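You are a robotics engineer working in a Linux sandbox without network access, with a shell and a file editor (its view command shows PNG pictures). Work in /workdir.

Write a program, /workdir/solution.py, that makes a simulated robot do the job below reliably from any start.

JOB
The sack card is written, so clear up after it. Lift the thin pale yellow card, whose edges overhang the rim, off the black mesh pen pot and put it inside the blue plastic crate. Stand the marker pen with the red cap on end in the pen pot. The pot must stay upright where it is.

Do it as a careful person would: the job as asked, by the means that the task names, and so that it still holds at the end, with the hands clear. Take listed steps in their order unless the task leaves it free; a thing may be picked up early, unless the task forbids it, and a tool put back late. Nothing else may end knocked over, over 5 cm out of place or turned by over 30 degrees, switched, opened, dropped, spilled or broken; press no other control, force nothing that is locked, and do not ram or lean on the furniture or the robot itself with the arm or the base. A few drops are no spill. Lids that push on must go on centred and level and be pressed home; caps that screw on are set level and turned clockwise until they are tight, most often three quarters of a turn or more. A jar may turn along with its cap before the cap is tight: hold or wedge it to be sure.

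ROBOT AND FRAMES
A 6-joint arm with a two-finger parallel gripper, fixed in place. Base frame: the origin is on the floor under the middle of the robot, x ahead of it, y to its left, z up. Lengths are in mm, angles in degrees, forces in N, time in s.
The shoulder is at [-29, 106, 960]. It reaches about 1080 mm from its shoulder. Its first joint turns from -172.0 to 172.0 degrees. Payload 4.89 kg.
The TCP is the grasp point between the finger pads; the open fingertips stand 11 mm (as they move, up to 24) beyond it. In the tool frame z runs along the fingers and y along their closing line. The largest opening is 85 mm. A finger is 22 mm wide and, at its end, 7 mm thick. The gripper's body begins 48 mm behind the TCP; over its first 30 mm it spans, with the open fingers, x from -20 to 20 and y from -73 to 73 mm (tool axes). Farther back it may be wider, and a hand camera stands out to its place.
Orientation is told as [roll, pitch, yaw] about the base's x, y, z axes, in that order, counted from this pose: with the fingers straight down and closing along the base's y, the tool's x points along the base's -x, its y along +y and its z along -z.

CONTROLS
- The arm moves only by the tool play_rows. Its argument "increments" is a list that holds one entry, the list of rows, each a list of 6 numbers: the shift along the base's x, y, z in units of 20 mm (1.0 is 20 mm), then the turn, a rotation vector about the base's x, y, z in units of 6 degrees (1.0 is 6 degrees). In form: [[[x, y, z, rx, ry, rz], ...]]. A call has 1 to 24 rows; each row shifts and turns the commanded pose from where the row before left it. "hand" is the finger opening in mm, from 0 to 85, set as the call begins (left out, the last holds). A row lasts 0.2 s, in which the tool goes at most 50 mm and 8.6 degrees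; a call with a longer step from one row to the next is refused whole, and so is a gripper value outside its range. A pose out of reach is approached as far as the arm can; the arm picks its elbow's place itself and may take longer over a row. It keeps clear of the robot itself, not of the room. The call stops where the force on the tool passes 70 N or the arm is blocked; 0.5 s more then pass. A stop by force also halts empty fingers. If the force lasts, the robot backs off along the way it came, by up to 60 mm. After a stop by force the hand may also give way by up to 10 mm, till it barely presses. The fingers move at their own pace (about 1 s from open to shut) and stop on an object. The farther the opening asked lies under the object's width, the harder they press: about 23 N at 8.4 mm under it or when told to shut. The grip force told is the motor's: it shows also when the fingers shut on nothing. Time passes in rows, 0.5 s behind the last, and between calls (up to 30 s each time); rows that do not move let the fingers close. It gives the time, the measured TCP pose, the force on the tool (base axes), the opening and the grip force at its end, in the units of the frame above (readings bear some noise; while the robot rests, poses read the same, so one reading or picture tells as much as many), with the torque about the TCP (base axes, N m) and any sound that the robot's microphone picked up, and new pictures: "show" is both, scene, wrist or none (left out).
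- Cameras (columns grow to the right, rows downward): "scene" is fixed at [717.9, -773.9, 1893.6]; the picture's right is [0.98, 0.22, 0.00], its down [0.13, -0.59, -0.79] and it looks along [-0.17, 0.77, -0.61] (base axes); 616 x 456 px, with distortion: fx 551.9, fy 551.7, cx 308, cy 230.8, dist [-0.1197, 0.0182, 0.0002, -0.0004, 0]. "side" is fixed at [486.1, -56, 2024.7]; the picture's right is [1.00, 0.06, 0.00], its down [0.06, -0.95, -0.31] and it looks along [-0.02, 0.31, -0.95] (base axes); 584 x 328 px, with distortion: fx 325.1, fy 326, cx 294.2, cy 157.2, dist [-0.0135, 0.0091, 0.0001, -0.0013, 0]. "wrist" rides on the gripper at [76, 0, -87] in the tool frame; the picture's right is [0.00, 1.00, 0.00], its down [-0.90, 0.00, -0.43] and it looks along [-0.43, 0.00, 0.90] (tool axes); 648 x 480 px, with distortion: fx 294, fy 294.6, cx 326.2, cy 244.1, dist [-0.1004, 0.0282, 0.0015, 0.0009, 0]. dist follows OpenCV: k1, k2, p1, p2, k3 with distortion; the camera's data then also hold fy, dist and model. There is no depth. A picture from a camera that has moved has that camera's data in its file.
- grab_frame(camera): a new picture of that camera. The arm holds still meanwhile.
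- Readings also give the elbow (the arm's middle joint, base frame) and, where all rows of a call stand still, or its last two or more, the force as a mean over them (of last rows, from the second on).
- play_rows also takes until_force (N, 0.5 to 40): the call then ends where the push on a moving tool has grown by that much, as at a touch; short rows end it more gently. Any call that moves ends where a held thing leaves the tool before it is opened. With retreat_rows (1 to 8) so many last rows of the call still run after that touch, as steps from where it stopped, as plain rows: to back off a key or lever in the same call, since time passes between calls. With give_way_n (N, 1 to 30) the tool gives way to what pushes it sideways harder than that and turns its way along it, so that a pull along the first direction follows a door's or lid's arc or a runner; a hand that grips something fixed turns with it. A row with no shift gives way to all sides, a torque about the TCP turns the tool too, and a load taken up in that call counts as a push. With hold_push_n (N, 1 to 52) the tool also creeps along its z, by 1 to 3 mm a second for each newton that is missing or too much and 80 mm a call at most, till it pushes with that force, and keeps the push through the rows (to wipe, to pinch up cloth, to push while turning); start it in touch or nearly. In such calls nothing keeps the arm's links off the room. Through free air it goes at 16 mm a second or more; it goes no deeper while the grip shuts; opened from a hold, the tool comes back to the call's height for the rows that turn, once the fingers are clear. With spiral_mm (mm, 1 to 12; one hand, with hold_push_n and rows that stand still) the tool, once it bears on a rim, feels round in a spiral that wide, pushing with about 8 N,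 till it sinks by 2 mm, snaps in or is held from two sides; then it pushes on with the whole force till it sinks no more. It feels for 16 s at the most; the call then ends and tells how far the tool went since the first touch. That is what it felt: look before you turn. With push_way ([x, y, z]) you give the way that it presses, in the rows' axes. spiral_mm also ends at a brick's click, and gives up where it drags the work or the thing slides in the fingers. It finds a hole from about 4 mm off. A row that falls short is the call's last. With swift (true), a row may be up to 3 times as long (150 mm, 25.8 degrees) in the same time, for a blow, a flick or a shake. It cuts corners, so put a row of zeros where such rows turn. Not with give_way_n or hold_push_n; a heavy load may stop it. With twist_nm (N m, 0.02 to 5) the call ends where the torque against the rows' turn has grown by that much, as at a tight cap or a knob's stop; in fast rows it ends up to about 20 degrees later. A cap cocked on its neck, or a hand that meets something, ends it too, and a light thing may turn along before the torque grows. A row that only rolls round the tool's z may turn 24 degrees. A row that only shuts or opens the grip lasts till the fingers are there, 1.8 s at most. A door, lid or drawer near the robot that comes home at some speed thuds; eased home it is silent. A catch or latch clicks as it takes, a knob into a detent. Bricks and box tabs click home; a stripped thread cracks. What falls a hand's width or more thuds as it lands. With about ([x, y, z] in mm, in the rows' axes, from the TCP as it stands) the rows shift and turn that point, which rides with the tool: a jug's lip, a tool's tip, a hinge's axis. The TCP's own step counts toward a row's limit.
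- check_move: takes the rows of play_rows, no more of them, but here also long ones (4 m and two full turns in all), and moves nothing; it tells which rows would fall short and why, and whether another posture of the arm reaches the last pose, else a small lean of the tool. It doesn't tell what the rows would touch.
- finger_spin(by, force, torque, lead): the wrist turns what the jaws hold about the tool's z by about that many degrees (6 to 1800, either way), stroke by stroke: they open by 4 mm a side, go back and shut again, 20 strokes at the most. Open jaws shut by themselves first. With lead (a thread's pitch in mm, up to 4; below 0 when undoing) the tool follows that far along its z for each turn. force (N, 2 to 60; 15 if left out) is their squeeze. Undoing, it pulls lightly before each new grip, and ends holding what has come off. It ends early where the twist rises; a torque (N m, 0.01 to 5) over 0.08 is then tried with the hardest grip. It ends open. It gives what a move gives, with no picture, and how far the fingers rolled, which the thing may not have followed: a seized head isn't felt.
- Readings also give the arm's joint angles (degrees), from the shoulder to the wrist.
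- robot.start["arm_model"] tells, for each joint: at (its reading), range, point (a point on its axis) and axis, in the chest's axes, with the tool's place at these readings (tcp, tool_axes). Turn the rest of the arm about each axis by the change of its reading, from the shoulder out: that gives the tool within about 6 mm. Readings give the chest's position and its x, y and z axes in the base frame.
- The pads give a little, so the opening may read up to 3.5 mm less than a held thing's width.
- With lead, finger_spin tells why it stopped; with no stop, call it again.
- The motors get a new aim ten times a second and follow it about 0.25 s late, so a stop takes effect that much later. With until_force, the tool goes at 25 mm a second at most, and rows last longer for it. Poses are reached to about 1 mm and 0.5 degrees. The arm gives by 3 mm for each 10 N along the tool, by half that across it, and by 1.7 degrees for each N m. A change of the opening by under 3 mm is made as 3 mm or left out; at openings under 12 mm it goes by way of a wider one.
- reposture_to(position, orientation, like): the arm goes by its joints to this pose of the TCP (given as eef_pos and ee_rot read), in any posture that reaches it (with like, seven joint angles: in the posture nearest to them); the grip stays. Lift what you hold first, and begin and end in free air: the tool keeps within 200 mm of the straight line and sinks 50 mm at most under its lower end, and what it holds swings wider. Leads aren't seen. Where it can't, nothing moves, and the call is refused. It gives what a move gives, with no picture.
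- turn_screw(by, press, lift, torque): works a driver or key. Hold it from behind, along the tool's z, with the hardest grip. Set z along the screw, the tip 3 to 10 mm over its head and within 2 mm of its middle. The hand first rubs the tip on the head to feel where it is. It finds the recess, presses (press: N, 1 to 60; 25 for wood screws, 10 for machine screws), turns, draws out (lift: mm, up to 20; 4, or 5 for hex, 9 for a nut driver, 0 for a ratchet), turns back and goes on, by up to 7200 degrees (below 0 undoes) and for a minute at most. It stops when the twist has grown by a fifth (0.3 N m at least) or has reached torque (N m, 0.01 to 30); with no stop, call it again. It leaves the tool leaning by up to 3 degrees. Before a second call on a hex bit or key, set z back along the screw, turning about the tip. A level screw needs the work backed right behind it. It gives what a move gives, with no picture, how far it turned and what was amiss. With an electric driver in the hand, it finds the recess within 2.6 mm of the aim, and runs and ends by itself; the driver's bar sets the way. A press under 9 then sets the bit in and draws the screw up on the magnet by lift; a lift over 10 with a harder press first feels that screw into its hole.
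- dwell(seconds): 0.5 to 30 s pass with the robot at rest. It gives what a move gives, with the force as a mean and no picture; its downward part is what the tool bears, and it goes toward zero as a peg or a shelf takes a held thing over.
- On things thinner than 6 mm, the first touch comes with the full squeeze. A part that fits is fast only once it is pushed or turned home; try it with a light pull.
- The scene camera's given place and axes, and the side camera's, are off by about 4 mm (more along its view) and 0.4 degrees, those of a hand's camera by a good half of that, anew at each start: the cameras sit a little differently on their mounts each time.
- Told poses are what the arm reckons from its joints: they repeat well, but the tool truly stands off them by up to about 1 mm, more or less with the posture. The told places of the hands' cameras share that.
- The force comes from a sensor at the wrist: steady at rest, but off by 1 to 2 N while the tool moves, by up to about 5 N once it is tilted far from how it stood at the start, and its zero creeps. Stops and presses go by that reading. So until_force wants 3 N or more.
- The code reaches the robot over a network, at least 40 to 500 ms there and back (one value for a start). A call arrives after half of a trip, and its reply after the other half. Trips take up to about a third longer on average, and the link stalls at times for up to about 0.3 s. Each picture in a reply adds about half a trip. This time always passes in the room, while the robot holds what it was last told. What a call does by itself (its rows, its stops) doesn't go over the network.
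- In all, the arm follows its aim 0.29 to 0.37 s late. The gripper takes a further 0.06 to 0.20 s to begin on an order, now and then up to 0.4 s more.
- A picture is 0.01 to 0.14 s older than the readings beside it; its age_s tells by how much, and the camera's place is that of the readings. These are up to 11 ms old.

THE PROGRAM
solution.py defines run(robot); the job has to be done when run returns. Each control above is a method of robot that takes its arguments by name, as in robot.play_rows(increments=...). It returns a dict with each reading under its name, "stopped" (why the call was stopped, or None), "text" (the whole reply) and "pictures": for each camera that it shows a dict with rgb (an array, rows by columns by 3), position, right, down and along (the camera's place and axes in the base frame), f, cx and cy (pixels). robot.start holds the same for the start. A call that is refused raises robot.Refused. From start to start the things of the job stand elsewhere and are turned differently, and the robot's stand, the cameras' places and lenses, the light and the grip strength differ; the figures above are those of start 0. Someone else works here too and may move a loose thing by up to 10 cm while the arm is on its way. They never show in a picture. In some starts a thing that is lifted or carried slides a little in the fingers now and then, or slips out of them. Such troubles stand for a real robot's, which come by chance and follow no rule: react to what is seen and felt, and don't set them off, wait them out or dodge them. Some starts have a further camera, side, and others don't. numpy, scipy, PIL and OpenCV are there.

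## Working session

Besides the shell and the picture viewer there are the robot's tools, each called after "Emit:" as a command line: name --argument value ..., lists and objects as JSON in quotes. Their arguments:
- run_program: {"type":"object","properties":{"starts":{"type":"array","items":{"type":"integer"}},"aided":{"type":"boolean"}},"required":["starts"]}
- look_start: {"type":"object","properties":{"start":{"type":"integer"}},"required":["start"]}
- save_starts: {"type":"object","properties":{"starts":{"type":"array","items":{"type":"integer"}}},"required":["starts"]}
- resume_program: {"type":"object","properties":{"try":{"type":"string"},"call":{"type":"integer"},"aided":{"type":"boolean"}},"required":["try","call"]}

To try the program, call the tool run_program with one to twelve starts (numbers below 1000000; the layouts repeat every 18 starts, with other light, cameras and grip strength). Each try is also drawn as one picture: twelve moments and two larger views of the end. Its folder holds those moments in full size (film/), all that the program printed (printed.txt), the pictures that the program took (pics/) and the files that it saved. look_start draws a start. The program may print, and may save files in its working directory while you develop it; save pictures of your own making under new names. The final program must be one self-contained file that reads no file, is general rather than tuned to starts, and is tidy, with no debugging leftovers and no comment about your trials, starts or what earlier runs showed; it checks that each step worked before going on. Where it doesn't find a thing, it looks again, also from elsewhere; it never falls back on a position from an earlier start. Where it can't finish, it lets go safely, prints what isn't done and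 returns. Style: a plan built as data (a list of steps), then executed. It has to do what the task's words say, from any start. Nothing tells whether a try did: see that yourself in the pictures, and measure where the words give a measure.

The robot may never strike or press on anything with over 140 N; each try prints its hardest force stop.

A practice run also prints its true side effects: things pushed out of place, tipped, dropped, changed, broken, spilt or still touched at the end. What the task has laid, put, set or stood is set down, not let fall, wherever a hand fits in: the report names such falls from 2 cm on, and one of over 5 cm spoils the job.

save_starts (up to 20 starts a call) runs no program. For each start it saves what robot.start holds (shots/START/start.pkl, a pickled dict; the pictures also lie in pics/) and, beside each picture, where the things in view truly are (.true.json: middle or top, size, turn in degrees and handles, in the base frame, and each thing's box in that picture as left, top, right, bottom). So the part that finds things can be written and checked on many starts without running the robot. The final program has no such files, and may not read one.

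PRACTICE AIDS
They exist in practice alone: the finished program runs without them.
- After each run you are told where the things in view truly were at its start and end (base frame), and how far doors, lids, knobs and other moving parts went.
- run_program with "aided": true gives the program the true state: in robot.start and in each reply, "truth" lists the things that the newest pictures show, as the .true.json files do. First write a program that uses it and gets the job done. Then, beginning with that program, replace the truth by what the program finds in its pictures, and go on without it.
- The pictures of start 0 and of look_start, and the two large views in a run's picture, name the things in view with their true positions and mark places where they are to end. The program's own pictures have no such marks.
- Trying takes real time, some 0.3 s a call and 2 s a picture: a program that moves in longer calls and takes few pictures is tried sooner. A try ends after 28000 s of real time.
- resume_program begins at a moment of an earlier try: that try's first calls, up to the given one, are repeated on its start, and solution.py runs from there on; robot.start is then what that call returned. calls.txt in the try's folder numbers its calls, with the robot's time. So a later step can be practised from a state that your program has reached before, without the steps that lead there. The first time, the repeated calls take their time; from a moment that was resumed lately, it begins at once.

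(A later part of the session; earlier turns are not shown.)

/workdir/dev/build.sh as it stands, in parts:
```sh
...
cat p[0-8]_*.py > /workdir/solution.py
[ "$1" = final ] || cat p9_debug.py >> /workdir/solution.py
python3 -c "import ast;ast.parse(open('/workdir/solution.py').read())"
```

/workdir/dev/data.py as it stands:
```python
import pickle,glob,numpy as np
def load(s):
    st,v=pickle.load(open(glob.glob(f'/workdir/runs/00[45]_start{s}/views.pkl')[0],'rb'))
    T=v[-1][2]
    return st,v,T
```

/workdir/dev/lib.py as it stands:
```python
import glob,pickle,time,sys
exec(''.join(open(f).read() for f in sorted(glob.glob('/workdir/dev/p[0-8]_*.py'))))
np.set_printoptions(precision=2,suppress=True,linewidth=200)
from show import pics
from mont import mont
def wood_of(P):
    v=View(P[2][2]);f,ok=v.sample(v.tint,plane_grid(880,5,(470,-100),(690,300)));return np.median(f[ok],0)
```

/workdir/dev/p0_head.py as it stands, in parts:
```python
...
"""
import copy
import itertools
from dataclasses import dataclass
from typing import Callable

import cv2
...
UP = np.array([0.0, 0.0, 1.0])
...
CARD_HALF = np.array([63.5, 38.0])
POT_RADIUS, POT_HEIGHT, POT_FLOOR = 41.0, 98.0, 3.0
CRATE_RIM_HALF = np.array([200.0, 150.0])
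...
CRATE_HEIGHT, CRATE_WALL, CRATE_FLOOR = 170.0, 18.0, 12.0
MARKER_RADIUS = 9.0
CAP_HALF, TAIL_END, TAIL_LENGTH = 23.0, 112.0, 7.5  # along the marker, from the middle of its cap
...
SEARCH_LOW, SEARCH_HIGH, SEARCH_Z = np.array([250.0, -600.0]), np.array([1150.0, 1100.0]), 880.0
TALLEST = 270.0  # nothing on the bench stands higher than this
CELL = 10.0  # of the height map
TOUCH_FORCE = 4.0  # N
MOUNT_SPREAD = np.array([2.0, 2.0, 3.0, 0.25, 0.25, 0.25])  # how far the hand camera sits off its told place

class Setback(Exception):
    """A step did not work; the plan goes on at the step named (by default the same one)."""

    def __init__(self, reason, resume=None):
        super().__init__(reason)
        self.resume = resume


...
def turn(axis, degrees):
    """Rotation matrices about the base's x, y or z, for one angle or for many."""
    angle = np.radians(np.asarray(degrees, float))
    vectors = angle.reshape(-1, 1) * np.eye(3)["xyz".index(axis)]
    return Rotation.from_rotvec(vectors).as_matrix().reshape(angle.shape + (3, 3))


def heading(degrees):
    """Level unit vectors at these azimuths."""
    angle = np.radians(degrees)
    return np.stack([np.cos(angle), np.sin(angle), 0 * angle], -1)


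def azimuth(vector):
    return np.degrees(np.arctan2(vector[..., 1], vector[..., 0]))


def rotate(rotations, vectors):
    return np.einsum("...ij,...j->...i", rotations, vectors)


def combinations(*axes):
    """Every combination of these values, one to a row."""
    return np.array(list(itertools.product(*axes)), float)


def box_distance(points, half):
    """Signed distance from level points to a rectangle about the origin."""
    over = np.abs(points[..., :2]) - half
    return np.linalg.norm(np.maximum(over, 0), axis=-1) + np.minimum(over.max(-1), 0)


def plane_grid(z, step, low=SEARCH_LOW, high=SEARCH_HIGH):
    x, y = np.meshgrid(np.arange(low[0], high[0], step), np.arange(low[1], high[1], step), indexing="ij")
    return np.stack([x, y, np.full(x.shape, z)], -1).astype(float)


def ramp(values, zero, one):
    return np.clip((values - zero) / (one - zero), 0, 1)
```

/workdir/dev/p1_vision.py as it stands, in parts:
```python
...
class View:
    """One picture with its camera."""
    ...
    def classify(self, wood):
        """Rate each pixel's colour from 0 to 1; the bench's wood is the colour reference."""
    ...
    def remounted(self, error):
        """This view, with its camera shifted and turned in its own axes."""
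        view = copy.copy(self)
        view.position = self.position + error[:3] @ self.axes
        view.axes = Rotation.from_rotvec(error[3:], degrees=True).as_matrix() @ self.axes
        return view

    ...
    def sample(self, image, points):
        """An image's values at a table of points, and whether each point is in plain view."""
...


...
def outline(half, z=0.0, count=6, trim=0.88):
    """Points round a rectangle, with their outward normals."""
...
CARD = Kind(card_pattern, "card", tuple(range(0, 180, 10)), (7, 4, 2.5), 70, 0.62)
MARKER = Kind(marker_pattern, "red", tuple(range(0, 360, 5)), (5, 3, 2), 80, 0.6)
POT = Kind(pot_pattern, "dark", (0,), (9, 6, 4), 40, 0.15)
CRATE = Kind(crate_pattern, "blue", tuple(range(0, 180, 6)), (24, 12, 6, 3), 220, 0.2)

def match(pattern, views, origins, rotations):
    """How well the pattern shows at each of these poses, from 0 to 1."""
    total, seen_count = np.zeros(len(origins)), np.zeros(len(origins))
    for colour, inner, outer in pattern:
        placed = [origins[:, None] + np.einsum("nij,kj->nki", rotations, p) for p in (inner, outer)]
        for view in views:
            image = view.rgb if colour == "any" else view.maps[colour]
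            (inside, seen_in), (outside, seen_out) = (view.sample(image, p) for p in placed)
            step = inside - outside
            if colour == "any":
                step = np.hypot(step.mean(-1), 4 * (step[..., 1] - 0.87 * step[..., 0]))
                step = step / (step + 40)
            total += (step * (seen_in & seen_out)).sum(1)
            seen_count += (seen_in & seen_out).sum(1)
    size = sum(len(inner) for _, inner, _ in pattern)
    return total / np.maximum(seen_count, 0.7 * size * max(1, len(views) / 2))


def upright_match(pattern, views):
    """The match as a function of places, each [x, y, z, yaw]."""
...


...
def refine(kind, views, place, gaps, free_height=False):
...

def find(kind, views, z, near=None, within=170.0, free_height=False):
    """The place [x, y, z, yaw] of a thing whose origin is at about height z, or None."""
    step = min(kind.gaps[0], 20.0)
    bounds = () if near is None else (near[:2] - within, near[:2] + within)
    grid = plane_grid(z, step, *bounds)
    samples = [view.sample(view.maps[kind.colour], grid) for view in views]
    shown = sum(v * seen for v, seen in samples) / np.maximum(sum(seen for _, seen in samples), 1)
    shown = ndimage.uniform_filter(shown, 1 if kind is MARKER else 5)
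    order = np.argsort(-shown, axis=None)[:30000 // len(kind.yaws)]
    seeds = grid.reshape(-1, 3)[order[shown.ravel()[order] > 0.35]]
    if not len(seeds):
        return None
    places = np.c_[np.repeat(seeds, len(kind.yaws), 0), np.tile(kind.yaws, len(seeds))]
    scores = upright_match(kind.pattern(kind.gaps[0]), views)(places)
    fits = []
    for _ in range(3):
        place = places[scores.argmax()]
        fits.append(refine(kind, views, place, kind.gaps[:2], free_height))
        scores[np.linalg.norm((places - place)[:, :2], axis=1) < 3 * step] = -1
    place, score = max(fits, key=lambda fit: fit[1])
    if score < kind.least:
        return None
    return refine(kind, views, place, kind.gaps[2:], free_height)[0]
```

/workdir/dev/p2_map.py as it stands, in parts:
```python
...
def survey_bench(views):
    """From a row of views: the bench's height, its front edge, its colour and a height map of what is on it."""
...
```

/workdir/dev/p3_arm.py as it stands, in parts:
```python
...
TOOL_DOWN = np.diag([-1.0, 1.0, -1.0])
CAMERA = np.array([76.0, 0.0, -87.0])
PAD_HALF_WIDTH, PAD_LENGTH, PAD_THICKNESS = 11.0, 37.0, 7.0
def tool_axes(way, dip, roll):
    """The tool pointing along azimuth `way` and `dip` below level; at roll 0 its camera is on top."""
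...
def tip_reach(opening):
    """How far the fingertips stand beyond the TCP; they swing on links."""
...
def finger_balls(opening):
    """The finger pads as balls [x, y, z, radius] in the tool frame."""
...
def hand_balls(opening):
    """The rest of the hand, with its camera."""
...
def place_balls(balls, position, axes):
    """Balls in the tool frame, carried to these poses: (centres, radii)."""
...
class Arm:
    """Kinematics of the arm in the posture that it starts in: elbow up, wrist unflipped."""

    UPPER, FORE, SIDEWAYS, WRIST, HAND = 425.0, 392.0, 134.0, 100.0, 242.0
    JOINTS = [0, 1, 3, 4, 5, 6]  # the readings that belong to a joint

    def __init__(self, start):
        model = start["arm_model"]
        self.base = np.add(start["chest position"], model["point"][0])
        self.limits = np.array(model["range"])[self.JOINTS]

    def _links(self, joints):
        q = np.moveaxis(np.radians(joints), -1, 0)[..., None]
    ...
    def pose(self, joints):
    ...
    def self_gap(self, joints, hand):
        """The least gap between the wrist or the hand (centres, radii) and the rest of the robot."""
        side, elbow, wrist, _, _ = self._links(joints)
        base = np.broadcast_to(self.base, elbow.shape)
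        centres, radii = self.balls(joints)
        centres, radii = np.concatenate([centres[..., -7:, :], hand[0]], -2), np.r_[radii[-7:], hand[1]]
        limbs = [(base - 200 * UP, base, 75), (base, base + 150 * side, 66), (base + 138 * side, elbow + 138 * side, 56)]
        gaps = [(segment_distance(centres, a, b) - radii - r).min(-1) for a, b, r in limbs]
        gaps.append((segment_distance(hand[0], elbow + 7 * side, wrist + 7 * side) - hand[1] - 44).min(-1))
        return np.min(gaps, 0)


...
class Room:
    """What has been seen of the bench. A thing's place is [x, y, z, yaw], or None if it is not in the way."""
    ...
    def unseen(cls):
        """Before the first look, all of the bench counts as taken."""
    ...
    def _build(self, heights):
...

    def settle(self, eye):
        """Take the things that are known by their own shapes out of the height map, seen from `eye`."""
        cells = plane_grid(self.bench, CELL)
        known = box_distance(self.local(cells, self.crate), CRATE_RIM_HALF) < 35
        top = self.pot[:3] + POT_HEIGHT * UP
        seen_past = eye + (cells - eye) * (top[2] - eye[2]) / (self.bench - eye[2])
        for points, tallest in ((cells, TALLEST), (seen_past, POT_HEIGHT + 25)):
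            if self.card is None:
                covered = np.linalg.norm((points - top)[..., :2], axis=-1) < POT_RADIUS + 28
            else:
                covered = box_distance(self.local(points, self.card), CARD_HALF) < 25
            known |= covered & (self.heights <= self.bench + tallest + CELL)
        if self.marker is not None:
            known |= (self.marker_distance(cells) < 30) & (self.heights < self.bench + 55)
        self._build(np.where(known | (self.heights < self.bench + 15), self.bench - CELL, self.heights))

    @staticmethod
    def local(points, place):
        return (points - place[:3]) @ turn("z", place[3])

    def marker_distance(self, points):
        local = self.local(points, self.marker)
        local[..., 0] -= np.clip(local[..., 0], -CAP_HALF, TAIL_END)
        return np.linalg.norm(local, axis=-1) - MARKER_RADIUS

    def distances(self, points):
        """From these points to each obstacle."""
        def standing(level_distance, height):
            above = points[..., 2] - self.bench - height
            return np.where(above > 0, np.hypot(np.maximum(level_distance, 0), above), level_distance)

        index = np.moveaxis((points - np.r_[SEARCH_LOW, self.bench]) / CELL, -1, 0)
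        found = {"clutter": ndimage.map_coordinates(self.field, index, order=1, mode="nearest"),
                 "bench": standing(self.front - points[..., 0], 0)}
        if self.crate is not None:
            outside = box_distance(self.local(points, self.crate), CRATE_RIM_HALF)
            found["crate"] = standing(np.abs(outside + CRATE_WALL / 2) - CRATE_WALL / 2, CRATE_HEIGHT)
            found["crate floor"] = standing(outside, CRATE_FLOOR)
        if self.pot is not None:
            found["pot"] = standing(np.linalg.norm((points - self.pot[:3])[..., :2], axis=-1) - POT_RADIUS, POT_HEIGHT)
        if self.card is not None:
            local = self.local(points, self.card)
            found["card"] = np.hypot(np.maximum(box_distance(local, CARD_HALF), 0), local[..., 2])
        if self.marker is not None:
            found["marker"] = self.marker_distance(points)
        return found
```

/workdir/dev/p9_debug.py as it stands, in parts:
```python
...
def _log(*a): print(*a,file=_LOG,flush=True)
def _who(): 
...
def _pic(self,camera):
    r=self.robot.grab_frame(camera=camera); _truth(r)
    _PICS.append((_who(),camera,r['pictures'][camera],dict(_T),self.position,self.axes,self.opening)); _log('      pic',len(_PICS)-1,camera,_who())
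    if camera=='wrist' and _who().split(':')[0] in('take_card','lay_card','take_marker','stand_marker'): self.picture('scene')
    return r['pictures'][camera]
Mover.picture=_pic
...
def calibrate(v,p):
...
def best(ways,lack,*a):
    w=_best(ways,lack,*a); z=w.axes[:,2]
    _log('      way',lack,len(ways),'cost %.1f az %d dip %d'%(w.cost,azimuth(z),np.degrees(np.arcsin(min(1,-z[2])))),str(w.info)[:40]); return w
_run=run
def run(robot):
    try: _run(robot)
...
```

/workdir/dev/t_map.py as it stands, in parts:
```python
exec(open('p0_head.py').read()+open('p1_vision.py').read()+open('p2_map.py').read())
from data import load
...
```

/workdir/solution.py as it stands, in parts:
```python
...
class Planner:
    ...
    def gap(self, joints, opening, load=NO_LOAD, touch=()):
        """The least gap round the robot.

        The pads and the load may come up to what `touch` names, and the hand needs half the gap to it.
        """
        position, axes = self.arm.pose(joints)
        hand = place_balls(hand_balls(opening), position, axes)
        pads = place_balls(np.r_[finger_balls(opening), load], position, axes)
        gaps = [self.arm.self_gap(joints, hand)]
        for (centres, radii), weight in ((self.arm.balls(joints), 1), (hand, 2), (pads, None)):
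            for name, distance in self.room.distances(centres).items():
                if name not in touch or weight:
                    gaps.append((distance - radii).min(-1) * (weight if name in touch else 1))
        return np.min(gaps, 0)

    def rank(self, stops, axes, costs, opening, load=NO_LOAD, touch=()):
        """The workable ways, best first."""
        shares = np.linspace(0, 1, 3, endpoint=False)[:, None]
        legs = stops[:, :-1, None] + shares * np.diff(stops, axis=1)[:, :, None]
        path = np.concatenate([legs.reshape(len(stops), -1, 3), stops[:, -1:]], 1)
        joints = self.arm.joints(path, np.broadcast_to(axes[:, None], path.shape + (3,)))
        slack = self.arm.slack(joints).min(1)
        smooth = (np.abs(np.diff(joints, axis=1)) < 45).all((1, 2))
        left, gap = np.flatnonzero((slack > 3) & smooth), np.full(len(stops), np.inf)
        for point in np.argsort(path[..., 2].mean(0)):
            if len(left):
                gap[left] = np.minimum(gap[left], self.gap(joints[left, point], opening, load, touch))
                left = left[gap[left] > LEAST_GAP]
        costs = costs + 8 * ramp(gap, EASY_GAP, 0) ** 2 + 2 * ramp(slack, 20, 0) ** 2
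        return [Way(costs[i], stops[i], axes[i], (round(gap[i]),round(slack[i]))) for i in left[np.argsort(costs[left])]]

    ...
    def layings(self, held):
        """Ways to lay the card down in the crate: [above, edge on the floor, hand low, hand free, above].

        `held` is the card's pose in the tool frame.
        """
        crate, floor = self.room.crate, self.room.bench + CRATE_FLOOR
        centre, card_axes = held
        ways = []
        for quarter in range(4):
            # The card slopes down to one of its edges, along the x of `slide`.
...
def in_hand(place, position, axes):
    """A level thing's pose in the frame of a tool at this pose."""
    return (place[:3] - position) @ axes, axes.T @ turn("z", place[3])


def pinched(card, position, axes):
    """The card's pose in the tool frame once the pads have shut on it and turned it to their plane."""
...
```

```bash
cd /workdir/dev && mkdir -p old && cp p*.py old/ && python3 - <<'EOF'
def sub(f,a,b):
    s=open(f).read(); assert a in s,(f,a); open(f,'w').write(s.replace(a,b))
sub('p0_head.py','''    """A step did not work; the plan goes on at the step named (by default the same one)."""

    def __init__(self, reason, resume=None):
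        super().__init__(reason)
        self.resume = resume
''','''    """A step did not work."""
''')
sub('p0_head.py','import copy\nimport itertools\nfrom dataclasses import dataclass\n','import copy\nimport itertools\nfrom collections import Counter\nfrom dataclasses import dataclass, replace\n')
sub('p0_head.py','TOUCH_FORCE = 4.0  # N\n','')
sub('p0_head.py','def ramp(values, zero, one):','''def level_distance(points, place):
    return np.linalg.norm(points[..., :2] - place[:2], axis=-1)


def ramp(values, zero, one):''')
sub('p1_vision.py','(24, 12, 6, 3), 220, 0.2)','(24, 12, 6, 3), 220, 0.35)')
sub('p1_vision.py','scores[np.linalg.norm((places - place)[:, :2], axis=1) < 3 * step] = -1','scores[level_distance(places, place) < 3 * step] = -1')
s=open('p1_vision.py').read().rstrip()+'''


def stays(kind, view, place, tolerance):
    """Whether a close view still shows a thing at its place."""
    fit, score = refine(kind, [view], place, kind.gaps[:2])
    return score > 0.6 * kind.least and level_distance(fit, place) < tolerance


def has_moved(kind, place, before, now):
    """Whether two views from one fixed camera show a thing gone from its place and standing elsewhere."""
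    old, new = (find(kind, [view], place[2], place) for view in (before, now))
    if old is None or new is None or level_distance(old, place) > 40 or level_distance(old, new) < 20:
        return False
    pattern = kind.pattern(kind.gaps[1])
    was = upright_match(pattern, [before])(old[None])[0]
    left, there = upright_match(pattern, [now])(np.array([old, new]))
    return there > 0.8 * was and left < 0.7 * there


def card_area(view, crate):
    """How much card shows through the crate's mouth, in square mm there."""
    step = 3.0
    mouth = plane_grid(CRATE_HEIGHT, step, CRATE_WALL - CRATE_RIM_HALF, CRATE_RIM_HALF - CRATE_WALL)
    colour, seen = view.sample(view.maps["card"], crate[:3] + rotate(turn("z", crate[3]), mouth))
    patch = ndimage.binary_closing((colour > 0.5) & seen, np.ones((3, 3)))
    return ndimage.binary_opening(patch, np.ones((8, 8))).sum() * step ** 2


def red_over(views, pot):
    """How plainly all of these views show something red at one spot just over the pot's mouth, from 0 to 1."""
    across = np.arange(-POT_RADIUS - 10, POT_RADIUS + 11, 2)
    spots = pot[:3] + combinations(POT_HEIGHT + np.arange(10, 40, 3), across, across)[:, ::-1]
    samples = [view.sample(view.maps["red"], spots.reshape(-1, len(across), 3)) for view in views]
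    return np.min([colour * seen for colour, seen in samples], 0).max()
'''
open('p1_vision.py','w').write(s)

sub('p3_arm.py','''    JOINTS = [0, 1, 3, 4, 5, 6]''','''    PLATE_MIDDLE, PLATE_HALF = np.array([-38.0, -40.0, -163.0]), np.array([145.0, 177.0])  # of the robot's stand
    JOINTS = [0, 1, 3, 4, 5, 6]''')
sub('p3_arm.py','''        return np.min(gaps, 0)
''','''        over_plate = centres - self.base - self.PLATE_MIDDLE
        gaps.append((prism_distance(box_distance(over_plate, self.PLATE_HALF), over_plate[..., 2]) - radii).min(-1))
        return np.min(gaps, 0)
''')
sub('p0_head.py','def plane_grid(','''def prism_distance(beside, above):
    """Distance to an upright body, from the signed distances to its outline and to its top."""
    return np.where(above > 0, np.hypot(np.maximum(beside, 0), above), beside)


def plane_grid(''')
s=open('p3_arm.py').read()
s=s[:s.index('    def settle(self, eye):')]+'''    def settle(self, eye):
        """Take the things that are known by their own shapes out of the height map, with what they hide from `eye`."""
        tops = plane_grid(0, CELL) + self.heights[..., None] * UP

        def seen_at(z):
            return eye + (tops - eye) * (z - eye[2]) / (tops[..., 2:] - eye[2])

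        known = (self.heights < self.bench + 15) | (self.crate_distance(tops) < 35)
        for z in self.bench + np.linspace(0, POT_HEIGHT, 3):
            known |= level_distance(seen_at(z), self.pot) < POT_RADIUS + 25
        if self.card is not None:
            known |= self.card_distance(seen_at(self.card[2])) < 25
        if self.marker is not None:
            known |= (self.marker_distance(seen_at(self.marker[2])) < 30) & (self.heights < self.bench + 55)
        heights = np.where(known, self.bench - CELL, self.heights)

        # The map is least sure of the tops of tall things, so all of such a thing counts as the tallest.
        tall = ndimage.binary_propagation(heights > self.bench + 135, mask=heights > self.bench + 70)
        self._build(np.where(ndimage.binary_dilation(tall), self.bench + TALLEST, heights))

    def changed(self, **places):
        room = copy.copy(self)
        vars(room).update(places)
        return room

    @property
    def card_on_pot(self):
        return self.card is not None and self.card[2] > self.bench + POT_HEIGHT / 2

    @staticmethod
    def local(points, place):
        return (points - place[:3]) @ turn("z", place[3])

    def crate_distance(self, points):
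        return box_distance(self.local(points, self.crate), CRATE_RIM_HALF)

    def card_distance(self, points):
        return box_distance(self.local(points, self.card), CARD_HALF)

    def marker_distance(self, points):
        local = self.local(points, self.marker)
        local[..., 0] -= np.clip(local[..., 0], -CAP_HALF, TAIL_END)
        return np.linalg.norm(local, axis=-1) - MARKER_RADIUS

    def support_distance(self, points):
        """Level distance to what the card lies on."""
        return level_distance(points, self.pot) - POT_RADIUS if self.card_on_pot else self.front - points[..., 0]

    def clutter_distance(self, points):
        index = np.moveaxis((points - np.r_[SEARCH_LOW, self.bench]) / CELL, -1, 0)
        return ndimage.map_coordinates(self.field, index, order=1, mode="nearest")

    def distances(self, points):
        """From these points to each obstacle."""
        before, height = self.front - points[..., 0], points[..., 2] - self.bench
        found = {"clutter": self.clutter_distance(points), "bench": prism_distance(before, height),
                 "drawers": prism_distance(before - 40, height + 70)}
        if self.crate is not None:
            outside = self.crate_distance(points)
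            found["crate"] = prism_distance(np.abs(outside + CRATE_WALL / 2) - CRATE_WALL / 2, height - CRATE_HEIGHT)
            found["crate floor"] = prism_distance(outside, height - CRATE_FLOOR)
        if self.pot is not None:
            found["pot"] = prism_distance(level_distance(points, self.pot) - POT_RADIUS, height - POT_HEIGHT)
        if self.card is not None:
            found["card"] = np.hypot(np.maximum(self.card_distance(points), 0), points[..., 2] - self.card[2])
        if self.marker is not None:
            found["marker"] = self.marker_distance(points)
        return found

    def elbow_room(self, points, *others):
        """Level distance from points on the bench to what stands on it, and to these other obstacles."""
        distances = self.distances(points * [1, 1, 0] + (self.bench + 3 * CELL) * UP)
        return np.min([distances[name] for name in ("clutter", "crate", "pot", *others) if name in distances], 0)
'''
open('p3_arm.py','w').write(s)
EOF
cat > p4_plan.py <<'EOF'


# ---------------------------------------------------------------- things in the hand

@dataclass
class Load:
    """A held thing's pose, and its shape as balls, in the tool frame."""

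    origin: np.ndarray
    axes: np.ndarray
    balls: np.ndarray
    for_crate: bool


def in_hand(place, position, axes):
    """A level thing's pose in the frame of a tool at this pose."""
    return (place[:3] - position) @ axes, axes.T @ turn("z", place[3])


def swing(vector, goal):
    return Rotation.align_vectors([goal], [vector])[0].as_matrix()


def held_card(card, position, axes):
    """The card once the pads have shut on it and turned it to their plane."""
    origin, card_axes = in_hand(card, position, axes)
    flat, tip = swing(card_axes[:, 2], [0, np.sign(card_axes[1, 2]), 0]), np.array([0, 0, tip_reach(0)])
    origin, card_axes = (tip + flat @ (origin - tip)) * [1, 0, 1], flat @ card_axes
    spots = origin + combinations((-1, -0.33, 0.33, 1), (-1, 0, 1), (0,)) * np.r_[CARD_HALF, 0] @ card_axes.T
    return Load(origin, card_axes, np.c_[spots, np.ones(len(spots))], True)


def held_marker(marker, position, axes):
    """The marker once the pads have shut on it and lined it up."""
    origin, marker_axes = in_hand(marker, position, axes)
    origin, marker_axes = origin * [1, 0, 1], swing(marker_axes[:, 0], marker_axes[:, 0] * [1, 0, 1]) @ marker_axes
    spots = origin + np.outer(MARKER_STATIONS, marker_axes[:, 0])
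    return Load(origin, marker_axes, np.c_[spots, np.full(len(spots), MARKER_RADIUS)], False)


# ---------------------------------------------------------------- choosing poses
# Each chooser lays out many ways of doing its step as straight legs between TCP positions, with the
# tool's turn held, and ranks them by the room that they leave. Lower costs are better.

LEAST_GAP, PATH_GAP, EASY_GAP = 8.0, 35.0, 45.0
CARD_OPENING, MARKER_OPENING, WIDE_OPEN = 44.0, 34.0, 85.0
GRIP_STATION = -6.0  # where the marker is held, from the middle of its cap
MARKER_STATIONS = np.linspace(MARKER_RADIUS - CAP_HALF, TAIL_END - MARKER_RADIUS, 6)
SIGHT = np.array([-0.2, 0.0, 0.98])  # the hand camera's clearest line of sight, in the tool frame


@dataclass
class Way:
    cost: float
    stops: np.ndarray  # TCP positions, in order
    axes: np.ndarray


def cheapest_first(ways):
    return sorted(ways, key=lambda way: way.cost)


def leg_lengths(positions, axes):
    """The lengths of the legs of paths of poses; a degree of turn counts as 6 mm."""
    cosines = ((axes[..., 1:, :, :] * axes[..., :-1, :, :]).sum((-1, -2)) - 1) / 2
    return np.maximum(np.linalg.norm(np.diff(positions, axis=-2), axis=-1),
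                      6 * np.degrees(np.arccos(np.clip(cosines, -1, 1))))


class Planner:
    """Plans for an arm that stands at these joint angles."""

    def __init__(self, arm, room, joints):
        self.arm, self.room, self.joints = arm, room, joints

    def supposing(self, way=None, **places):
        """The planner for things at other places, and for the arm at the end of a way."""
        joints = self.joints if way is None else self.arm.joints(way.stops[-1], way.axes)
        return Planner(self.arm, self.room.changed(**places), joints)

    def gap(self, joints, opening, load=None, touch=()):
        """The least gap round the robot.

        The pads and the load may come up to what `touch` names, and the hand needs half the gap to it.
        """
        position, axes = self.arm.pose(joints)
        hand = place_balls(hand_balls(opening), position, axes)
        pads = place_balls(np.r_[finger_balls(opening), load.balls] if load else finger_balls(opening), position, axes)
        gaps = [self.arm.self_gap(joints, hand)]
        for (centres, radii), weight in ((self.arm.balls(joints), 1), (hand, 2), (pads, None)):
            for name, distance in self.room.distances(centres).items():
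                if name not in touch or weight:
                    gaps.append((distance - radii).min(-1) * (weight if name in touch else 1))
        return np.min(gaps, 0)

    def rank(self, stops, axes, costs, opening, load=None, touch=()):
        """The workable ways, best first."""
        if not len(stops):
            return []
        shares = np.linspace(0, 1, 3, endpoint=False)[:, None]
        legs = stops[:, :-1, None] + shares * np.diff(stops, axis=1)[:, :, None]
        path = np.concatenate([legs.reshape(len(stops), -1, 3), stops[:, -1:]], 1)
        joints = self.arm.joints(path, np.broadcast_to(axes[:, None], path.shape + (3,)))
        slack = self.arm.slack(joints).min(1)
        smooth = (np.abs(np.diff(joints, axis=1)) < 45).all((1, 2))
        left, gap = np.flatnonzero((slack > 3) & smooth), np.full(len(stops), np.inf)
        for point in np.argsort(path[..., 2].mean(0)):
            if len(left):
                gap[left] = np.minimum(gap[left], self.gap(joints[left, point], opening, load, touch))
                left = left[gap[left] > LEAST_GAP]
        journey = np.linalg.norm(joints[:, 0] - self.joints, axis=1)
        costs = costs + 8 * ramp(gap, EASY_GAP, 0) ** 2 + 2 * ramp(slack, 20, 0) ** 2 + journey / (80 if load else 240)
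        return cheapest_first(Way(costs[i], stops[i], axes[i]) for i in left)

    def paired(self, grips, load_of, sequels_of):
        """Rank grips together with the best way of going on that each one leaves."""
        ranked, tried = [], set()
        for grip in grips:
            load = load_of(grip)
            hold = (*np.rint(4 * load.axes[:, 0]), *np.rint(load.axes[:, 2]), load.origin[0] > 0)
            if hold not in tried and not any(grip.cost + 2 > way.cost for way in ranked):
                tried.add(hold)
                ranked += [replace(grip, cost=grip.cost + sequel.cost) for sequel in sequels_of(grip, load)[:1]]
        return cheapest_first(ranked)

    # ---- paths

    def paths(self, goal, anchor):
        """Paths of joint angles to a goal; most of them carry `anchor`, a point of the tool, up, over and down."""
        share = np.linspace(0, 1, 81)[:, None]
        start, change = self.joints, goal - self.joints
        first, last = (position + axes @ anchor for position, axes in map(self.arm.pose, (start, goal)))
        up, down = ramp(share, 0, 0.2), ramp(share, 0.8, 1)
        timings = [((0.12, 0.88), (0.12, 0.88)), ((0.12, 0.5), (0.42, 0.88)), ((0.5, 0.88), (0.12, 0.58))]
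        paths = [start + share * change]
        for (carry, twist), lift, back in itertools.product(timings, (0, 40, 90, 160, 250), (0, -60, 90)):
            carried, twisted = ramp(share, *carry), ramp(share, *twist)
            joints = start + np.c_[carried, np.tile(twisted, 5)] * change
            axes, top = self.arm.pose(joints)[1], max(first[2], last[2]) + lift
            points = first + carried * (last - first) - back * (up - down) * heading(joints[:, 0])
            points[:, 2:] = first[2] + up * (top - first[2]) + down * (last[2] - top)
            paths.append(self.arm.joints(points - axes @ anchor, axes))
        bulges = np.random.default_rng(0).normal([0, -15, -10, 0, 0, 0], [15, 15, 20, 25, 20, 25], (150, 6))
        return np.array(paths + [paths[0] + bulge * np.sin(np.pi * share) for bulge in bulges])

    def tolls(self, points, load):
        """What a millimetre of carrying costs at these points: most where a falling load would be out of reach."""
        room = self.room
        in_crate = ramp(room.crate_distance(points), -20, -70)
        astray = ramp(points[..., 0], room.front + 60, room.front) + ramp(room.elbow_room(points), 40, 0) * (1 - in_crate)
        return 1 + 2 * astray + (-0.8 if load.for_crate else 3) * in_crate + (points[..., 2] - room.bench) / 600

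    def route(self, goal, opening, load=None):
        """The cheapest free path of joint angles to a goal, or None."""
        ends = np.array([self.joints, goal])
        anchor = load.balls[:, :3].mean(0) if load else np.zeros(3)
        paths = self.paths(goal, anchor)
        paths = paths[(np.abs(np.diff(paths, axis=1)) < 12).all((1, 2))
                      & (self.arm.slack(paths).min(1) > min(1, self.arm.slack(ends).min() - 1))]
        positions, axes = self.arm.pose(paths)
        lengths = leg_lengths(positions, axes)
        costs = lengths * (self.tolls((positions + axes @ anchor)[:, 1:], load) if load else 1)
        end_gaps = self.gap(ends, opening, load) - 3
        chosen, least_lack = None, np.inf
        for index in np.argsort(costs.sum(1)):
            gaps, along = self.gap(paths[index], opening, load), np.r_[0, np.cumsum(lengths[index])]
            needs = np.minimum(PATH_GAP, np.minimum(end_gaps[0] + along / 8, end_gaps[1] + (along[-1] - along) / 8))
            lack = (needs - gaps).max()
            if lack <= 0:
                return paths[index]
            if lack < least_lack and (gaps > np.minimum(needs, 2 * LEAST_GAP) - 4).all():
                chosen, least_lack = paths[index], lack
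        return chosen

    # ---- looking and drawing

    def viewpoints(self, target, distance, bearing, lean):
        """Poses from which the hand camera sees a point: about this far off, along this bearing, with this lean."""
        turned, leans, reach = combinations(np.arange(-180, 180, 20), (0, 10, 20, 30, 40), (1, 1.25, 1.5)).T
        axes = tool_axes(bearing + turned, 90 - leans, 180)
        sight = distance * reach[:, None] * rotate(axes, SIGHT)
        distances = self.room.distances(target - np.linspace(0.25, 1, 8)[:, None, None] * sight)
        hidden = np.min([distances[name] for name in ("clutter", "crate") if name in distances], (0, 1)) < 12
        costs = np.abs(turned) / 40 + np.abs(leans - lean) / 15 + 3 * (reach - 1) + 6 * hidden
        return self.rank((target - sight - rotate(axes, CAMERA))[:, None], axes, costs, WIDE_OPEN)

    def strokes(self, point, shift, touch):
        """Ways to press the shut fingertips on a point and draw them along: [above, on it, drawn, above]."""
        bearing, lean, yaw = combinations(np.arange(0, 360, 45), (0, 20, 35), np.arange(0, 360, 45)).T
        axes = turn("z", azimuth(shift) + bearing) @ turn("y", lean) @ turn("z", yaw - bearing) @ TOOL_DOWN
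        sag = np.abs(axes[:, 2, :2]) @ [PAD_HALF_WIDTH, PAD_THICKNESS]
        on = point - tip_reach(0) * axes[..., 2] + sag[:, None] * UP
        stops = on[:, None] + [70 * UP, 0 * UP, shift, shift + 70 * UP]
        return self.rank(stops, axes, lean / 15, 0, touch=("bench", *touch))

    # ---- the card

    def pinches(self):
        """Ways to slide the fingers round an overhanging part of the card: [above, before, round it, at, lifted]."""
        room = self.room
        ways, offsets = combinations(np.arange(0, 360, 6), np.arange(-64, 65, 4)).T
        ahead, side, along = heading(ways), heading(ways + 90), np.arange(-80.0, 81, 2)
        middle = room.card[:3] + offsets[:, None] * side
        lanes = middle[:, None] + np.linspace(-1, 1, 5)[:, None] * PAD_HALF_WIDTH * side[:, None]
        points = lanes[:, None] + along[:, None, None] * ahead[:, None, None]
        on_card, to_support = room.card_distance(points) < 0, room.support_distance(points)

        # The lower finger stops short of the support, and the card's edge stays on the pads.
        blocked = to_support.min(2) < (6 if room.card_on_pot else 3)
        depth = np.minimum(np.where(blocked, along - 1, 0).min(1), np.where(on_card.any(2), along, 0).min(1) + 27)
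        overlap = (on_card.mean(2) * (along < depth[:, None])).sum(1) / 14

        dips = (6, 12, 18) if room.card_on_pot else (12, 20, 28, 36)
        index, dips, rolls = combinations(np.flatnonzero(overlap > 0.45), dips, (-90, 90)).reshape(-1, 3).T
        index = index.astype(int)
        axes = tool_axes(ways[index], dips, rolls)
        rise = np.full(len(index), 10.0)
        if room.card_on_pot:
            # The shut pads lift the near edge so far that the card's far side does not bear on the rim.
            far_rim = (room.pot - room.card)[:3] @ ahead[index].T + POT_RADIUS
            rise = (far_rim - depth[index]) * np.tan(np.radians(dips)) + 2
        at = middle[index] + depth[index, None] * ahead[index] + rise[:, None] * UP - tip_reach(0) * axes[..., 2]
        around = at - np.maximum(rise - np.minimum(8, 14 - dips / 3), 0)[:, None] * UP
        before = around - 55 * ahead[index]
        stops = np.stack([before + 90 * UP, before, around, at, at + 90 * UP], 1)
        touch = ("card", "pot" if room.card_on_pot else "bench")
        return self.rank(stops, axes, 3 * (1 - overlap[index]) + dips / 12, CARD_OPENING, touch=touch)

    def layings(self, load):
        """Ways to lay the card down in the crate: [above, edge on the floor, hand low, hand free, above]."""
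        crate, floor = self.room.crate, self.room.bench + CRATE_FLOOR
        ways = []
        for quarter in range(4):
            # The card slopes down to one of its edges, along the x of `slide`.
            slide = load.axes @ turn("z", 90 * quarter)
            if slide[2, 0] < 0.6:
                continue
            half = CARD_HALF[::-1] if quarter % 2 else CARD_HALF
            spots = combinations(np.arange(-120, 121, 24), np.arange(-72, 73, 24), (0,), np.arange(0, 360, 15))
            corners = combinations((-half[0], half[0]), (-half[1], half[1]), (0,))
            lying = spots[:, None, :3] + np.einsum("nij,kj->nki", turn("z", spots[:, 3]), corners)
            margin = -box_distance(lying, CRATE_RIM_HALF - CRATE_WALL).max(1)
            index, slopes, slants = combinations(np.flatnonzero(margin > 12), (45, 55, 65, 73, 80), (0, 70)).T
            spot, margin = spots[index.astype(int)], margin[index.astype(int)]
            downhill = heading(spot[:, 3] + crate[3])
            axes = turn("z", spot[:, 3] + crate[3]) @ turn("y", slopes) @ slide.T
            rests = np.r_[crate[:2], floor] + rotate(turn("z", crate[3]), spot[:, :3])
            down = rests + half[0] * downhill + 2 * UP - rotate(axes, load.origin + half[0] * slide[:, 0])

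            # Opened, the lower finger takes the high edge down with it and then draws out from under it.
            balls = finger_balls(CARD_OPENING)
            pads, radii = place_balls(balls[balls[:, 1] * slide[1, 2] < 0], down, axes)
            under = ((pads - rests[:, None]) * downhill[:, None]).sum(-1).max(1) + radii[0] + half[0]
            sink = (pads[..., 2] - radii).min(1) - floor - 7
            low = down - sink[:, None] * UP - (under - 8)[:, None] * downhill
            free = low - 20 * downhill
            rise = (CRATE_HEIGHT + 30) * UP - slants[:, None] * heading(azimuth(down - self.arm.base))
            stops = np.stack([down + rise, down, low, free, free + rise], 1)
            costs = slopes / 40 + half[0] / 25 + ramp(margin, 60, 20) + 2 * (1 - slide[2, 0]) + slants / 200
            ways += self.rank(stops, axes, costs, CARD_OPENING, load, touch=("bench", "crate floor"))
        return cheapest_first(ways)

    def card_grips(self):
        card = self.room.card
        return self.paired(self.pinches(), lambda way: held_card(card, way.stops[-2], way.axes),
                           lambda way, load: self.supposing(way, card=None).layings(load))

    def card_strokes(self):
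        """Ways to draw the card, flat on the bench, some way towards a spot on the edge where it can be pinched."""
        room, card = self.room, self.room.card
        rim = rotate(turn("z", card[3]), outline(CARD_HALF, count=5, trim=1)[0])
        edge_x = room.front + max(12, rim[:, 0].max() - 45)
        grid = plane_grid(card[2], CELL, (edge_x, card[1] - 50 * CELL), (max(card[0], edge_x) + 150, card[1] + 50 * CELL))
        tolls = 40 * ramp(room.elbow_room(grid[:, :, None] + rim).min(-1), 20, -10) ** 2
        tolls += 4 * ramp(grid[..., 0], edge_x + 40, edge_x)
        if room.marker is not None:
            tolls += 5 * (room.marker_distance(grid[:, :, None] + rim).min(-1) < 12)
        to_go = np.full(tolls.shape, 1e6)
        for column in np.flatnonzero(tolls[0, 2::4] < 6) * 4 + 2:
            for pinch in self.supposing(card=np.r_[grid[0, column], card[3]]).pinches()[:1]:
                to_go[0, column] = 6 * pinch.cost
        moves = combinations((-1, 0, 1), (-1, 0, 1)).astype(int)
        lengths = np.linalg.norm(moves, axis=1)
        for _ in range(sum(tolls.shape)):
            to_go = np.minimum(to_go, tolls + ndimage.grey_erosion(to_go, structure=-lengths.reshape(3, 3), mode="nearest"))
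        cell = np.array([max(0, round((card[0] - edge_x) / CELL)), 50])
        if to_go[tuple(cell)] >= 1e6:
            return []
        for _ in range(7):
            around = np.clip(cell + moves, 0, np.array(tolls.shape) - 1)
            cell = around[(to_go[tuple(around.T)] + 0.9 * lengths).argmin()]
        shift = grid[tuple(cell)] - card[:3]
        if np.linalg.norm(shift) < 3:
            return []
        return self.strokes(card[:3] - 12 * shift / np.linalg.norm(shift), shift, ("card",))

    # ---- the marker

    def cap_grips(self):
        """Ways to take the lying marker by its cap: [above, at, lifted]. With a tilt the hand leans back over the cap."""
        marker = self.room.marker
        tilt, roll, skew, bank = combinations((0, 10, 20, 30, 40), (0, 180), (0, -7, 7), (0, -8, 8, -14, 14)).T
        axes = turn("z", marker[3] + skew) @ turn("x", bank) @ tool_axes(0, 90 - tilt, roll)
        # Open or shut, the fingers' lowest corner passes just over the bench.
        tips = [[PAD_HALF_WIDTH, opening / 2 + PAD_THICKNESS, tip_reach(opening)]
                for opening in (MARKER_OPENING, 2 * MARKER_RADIUS)]
        height = (np.abs(axes[:, 2]) @ np.transpose(tips)).max(1) + 2 - MARKER_RADIUS
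        at = marker[:3] + GRIP_STATION * heading(marker[3]) + (height / axes[:, 2, 2])[:, None] * axes[..., 2]
        stops = at[:, None] + np.outer((110, 0, 110), UP)
        costs = np.abs(tilt - 20) / 25 + roll / 180 + np.abs(skew) / 7 + np.abs(bank) / 6
        return self.rank(stops, axes, costs, MARKER_OPENING, touch=("bench", "marker"))

    def standings(self, load):
        """Ways to stand the marker in the pot: [above, on its floor, clear, above]."""
        way, lean = combinations(np.arange(0, 360, 6), (0, 8, 15)).T
        along = load.axes[:, 0]
        across = np.array([0.0, 0.0, 1.0]) - along[2] * along
        across /= np.linalg.norm(across)
        axes = turn("z", way) @ turn("y", lean) @ np.array([across, np.cross(-along, across), -along])
        tail = self.room.pot[:3] + POT_FLOOR * UP - (POT_HEIGHT / 2 * np.tan(np.radians(lean)))[:, None] * heading(way)
        down = tail - rotate(axes, load.origin + TAIL_END * along)
        clear = down - 50 * axes[..., 2] + 45 * UP
        stops = np.stack([down + (POT_HEIGHT + 30) * UP, down, clear, clear + 50 * UP], 1)
        return self.rank(stops, axes, lean / 5, MARKER_OPENING, load, touch=("pot", "bench"))

    def marker_grips(self):
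        marker = self.room.marker
        return self.paired(self.cap_grips(), lambda way: held_marker(marker, way.stops[-2], way.axes),
                           lambda way, load: self.supposing(way, marker=None).standings(load))

    def marker_strokes(self):
        """Ways to bring the marker to where its cap can be gripped: slid along under the fingertips, or raked sideways."""
        room, marker = self.room, self.room.marker
        along, across = heading(marker[3]), heading(marker[3] + 90)
        middle = marker[:3] + MARKER_STATIONS.mean() * along
        body = marker[:3] + np.outer(MARKER_STATIONS, along)
        ways = []
        for way, length in itertools.product((along, -along, across, -across), (40, 70, 110, 160, 220)):
            swept = body + np.linspace(0, length, 12)[:, None, None] * way
            room_left = np.minimum(room.elbow_room(swept), swept[..., 0] - room.front - 15).min(1)
            if room_left.min() < min(room_left[0] - 4, MARKER_RADIUS + 8):
                continue
            for grip in self.supposing(marker=marker + np.r_[length * way, 0]).cap_grips()[:1]:
                if abs(way @ along) > 0.5:
                    tops = middle + np.outer((0, -40, 40), along) + MARKER_RADIUS * UP
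                    strokes = [stroke for top in tops
                               for stroke in self.strokes(top, length * way, ("marker", "clutter", "crate", "pot"))[:1]]
                else:
                    strokes = self.strokes(middle - 24 * way - MARKER_RADIUS * UP, (length + 6) * way, ("marker",))[:1]
                ways += [replace(stroke, cost=stroke.cost + grip.cost + length / 80) for stroke in strokes]
        return cheapest_first(ways)
EOF
cat > p5_move.py <<'EOF'


# ---------------------------------------------------------------- moving

TOUCH_FORCE, GUARD_FORCE, DRAW_FORCE = 4.0, 7.0, 5.0  # N


class Mover:
    """Plays paths on the robot and keeps its latest readings."""

    ROW_MM, ROW_DEGREES, MOST_ROWS, EASING_ROWS = 20.0, 6.0, 23, 2
    BRISK, STEADY, GENTLE, CREEP = 40.0, 20.0, 6.0, 1.6  # paces, in mm a row

    def __init__(self, robot):
        self.robot, self.reply = robot, robot.start
        self.aim = self.axes  # the tool's turn, which straight legs keep
        self.way_out = []  # positions that lead back to free air

    @property
    def position(self):
        return np.array(self.reply["eef_pos"], float)

    @property
    def axes(self):
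        return Rotation.from_euler("xyz", self.reply["ee_rot"], degrees=True).as_matrix() @ TOOL_DOWN

    @property
    def joints(self):
        return np.array(self.reply["joint angles"], float)[Arm.JOINTS]

    @property
    def opening(self):
        return float(self.reply["gripper_width"])

    @property
    def dropped(self):
        return "left the tool" in (self.reply["stopped"] or "")

    def play(self, rows, **options):
        """Returns why the call was stopped, or None."""
        self.reply = self.robot.play_rows(increments=[np.round(rows, 5).tolist()], **options)
        return self.reply["stopped"]

    def follow(self, positions, axes, pace, **options):
        """Go through these poses, easing in and out of each call; returns why it was stopped, or None."""
        positions, axes = np.concatenate([[self.position], positions]), np.concatenate([[self.axes], axes])
        along = np.r_[0, np.cumsum(leg_lengths(positions, axes) + 1e-6)]
        calls = int(np.ceil(along[-1] / (pace * (self.MOST_ROWS - self.EASING_ROWS))))
        speeds = np.convolve(np.ones(int(np.ceil(along[-1] / (pace * calls)))), np.ones(self.EASING_ROWS + 1))
        for call in range(calls):
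            marks = np.minimum((call + np.cumsum(speeds) / speeds.sum()) / calls, 1) * along[-1]
            points = np.stack([np.interp(marks, along, column) for column in positions.T], 1)
            turns = Rotation.concatenate([Rotation.from_matrix(self.axes), Slerp(along, Rotation.from_matrix(axes))(marks)])
            rows = np.c_[np.diff(points, axis=0, prepend=[self.position]) / self.ROW_MM,
                         (turns[1:] * turns[:-1].inv()).as_rotvec(degrees=True) / self.ROW_DEGREES]
            stopped = self.play(np.r_[rows, np.zeros((1, 6))], **options)
            if stopped:
                self.aim = axes[-1] if len(axes) == 2 else self.axes
                return stopped
        self.aim = axes[-1]
        return None

    def go(self, positions, axes, pace, **options):
        """Follow a path to its end."""
        stopped = self.follow(positions, axes, pace, **options)
        if stopped:
            raise Setback(stopped)
        if np.linalg.norm(self.position - positions[-1]) > 6:
            raise Setback("the arm fell short of its aim")

    def approach(self, position):
        """A straight leg into a tight place, which ends at a light knock and can be backed out of."""
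        self.way_out.insert(0, self.position)
        self.go([position], [self.aim], self.STEADY, until_force=GUARD_FORCE)

    def feel(self, position, pace=CREEP):
        """Go straight on until something is touched; returns whether it was."""
        touched = self.follow([position], [self.aim], pace, until_force=TOUCH_FORCE)
        if self.dropped:
            raise Setback(touched)
        return bool(touched)

    def set_down(self, position, beyond=0.0):
        """Come down on a position, or to that far beyond it, unless something is touched first."""
        up = (self.position - position) / np.linalg.norm(self.position - position)
        self.approach(position + 14 * up)
        return self.feel(position - beyond * up)

    def leave(self, positions, pace=STEADY):
        """Straight legs out into free air."""
        self.way_out = list(positions)
        while self.way_out:
            self.go(self.way_out[:1], [self.aim], pace)
            self.way_out.pop(0)

    def grip(self, opening):
        self.play(np.zeros((5, 6)), hand=float(opening))

    def picture(self, camera):
        return self.robot.grab_frame(camera=camera)["pictures"][camera]
EOF
cat > p6_job.py <<'EOF'


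# ---------------------------------------------------------------- the steps

CARD_GOAL, MARKER_GOAL = "put the card inside the crate", "stand the marker in the pot"
SURVEY_EYES = [np.array([430.0, y, 1470.0]) for y in (260, 130, 0, -130)]
MOST_STROKES = 14


def best(ways, purpose):
    if not ways:
        raise Setback(f"there is no room to {purpose}")
    return ways[0]


class Job:
    def __init__(self, robot):
        self.mover, self.arm, self.room = Mover(robot), Arm(robot.start), Room.unseen()
        self.fixed_cameras = [name for name in robot.start["pictures"] if name != "wrist"]
        self.mount = np.zeros(6)  # the hand camera's mounting error
        self.bench = self.wood = None  # the bench's measured height, and its colour
        self.overview = []  # the fixed cameras' views at the last survey
        self.doubted = set()  # the things that these cameras have already shown as moved
        self.load = self.taken_by = None  # what is held, and the way and the opening that it was taken with
        self.card_handled = False
        self.done = set()

    @property
    def planner(self):
        return Planner(self.arm, self.room, self.mover.joints)

    # ---- getting about

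    def travel(self, position, axes, opening=None):
        """Go round the obstacles to a pose. An empty hand takes an opening on the way."""
        options = {} if self.load or opening is None else {"hand": opening}
        widest = max(self.mover.opening, options.get("hand", 0))
        path = self.planner.route(self.arm.joints(position, axes), widest, self.load)
        if path is None:
            raise Setback("there is no free path")
        self.mover.go(*self.arm.pose(path[1:]), Mover.BRISK, **options)

    def draw(self, way):
        """Draw the fingertips over something; returns how far they went."""
        mover, (above, on, drawn, _) = self.mover, way.stops
        self.travel(above, way.axes, 0.0)
        if not mover.set_down(on, beyond=12):
            raise Setback("the fingertips touched nothing")
        start = mover.position
        mover.follow([start + drawn - on], [way.axes], Mover.GENTLE, hold_push_n=DRAW_FORCE, push_way=[0, 0, -1])
        shift = (mover.position - start) * [1, 1, 0]
        mover.leave([above + shift])
        return shift

    def recover(self):
        """Back out of a step that failed, and put what is still held back where it was taken."""
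        mover = self.mover
        if mover.dropped:
            self.load = None
        mover.leave(mover.way_out)
        if self.load:
            way, opening = self.taken_by
            *way_in, at, lifted = way.stops
            self.travel(lifted, way.axes)
            mover.set_down(at)
            mover.grip(opening)
            self.load = None
            mover.leave(way_in[::-1])

    # ---- looking

    def view(self):
        view = View(self.mover.picture("wrist")).remounted(self.mount)
        return view if self.wood is None else view.classify(self.wood)

    def look_at(self, target, distance, turned=0, lean=0):
        """A view of a point, from the robot's side of it or turned round it."""
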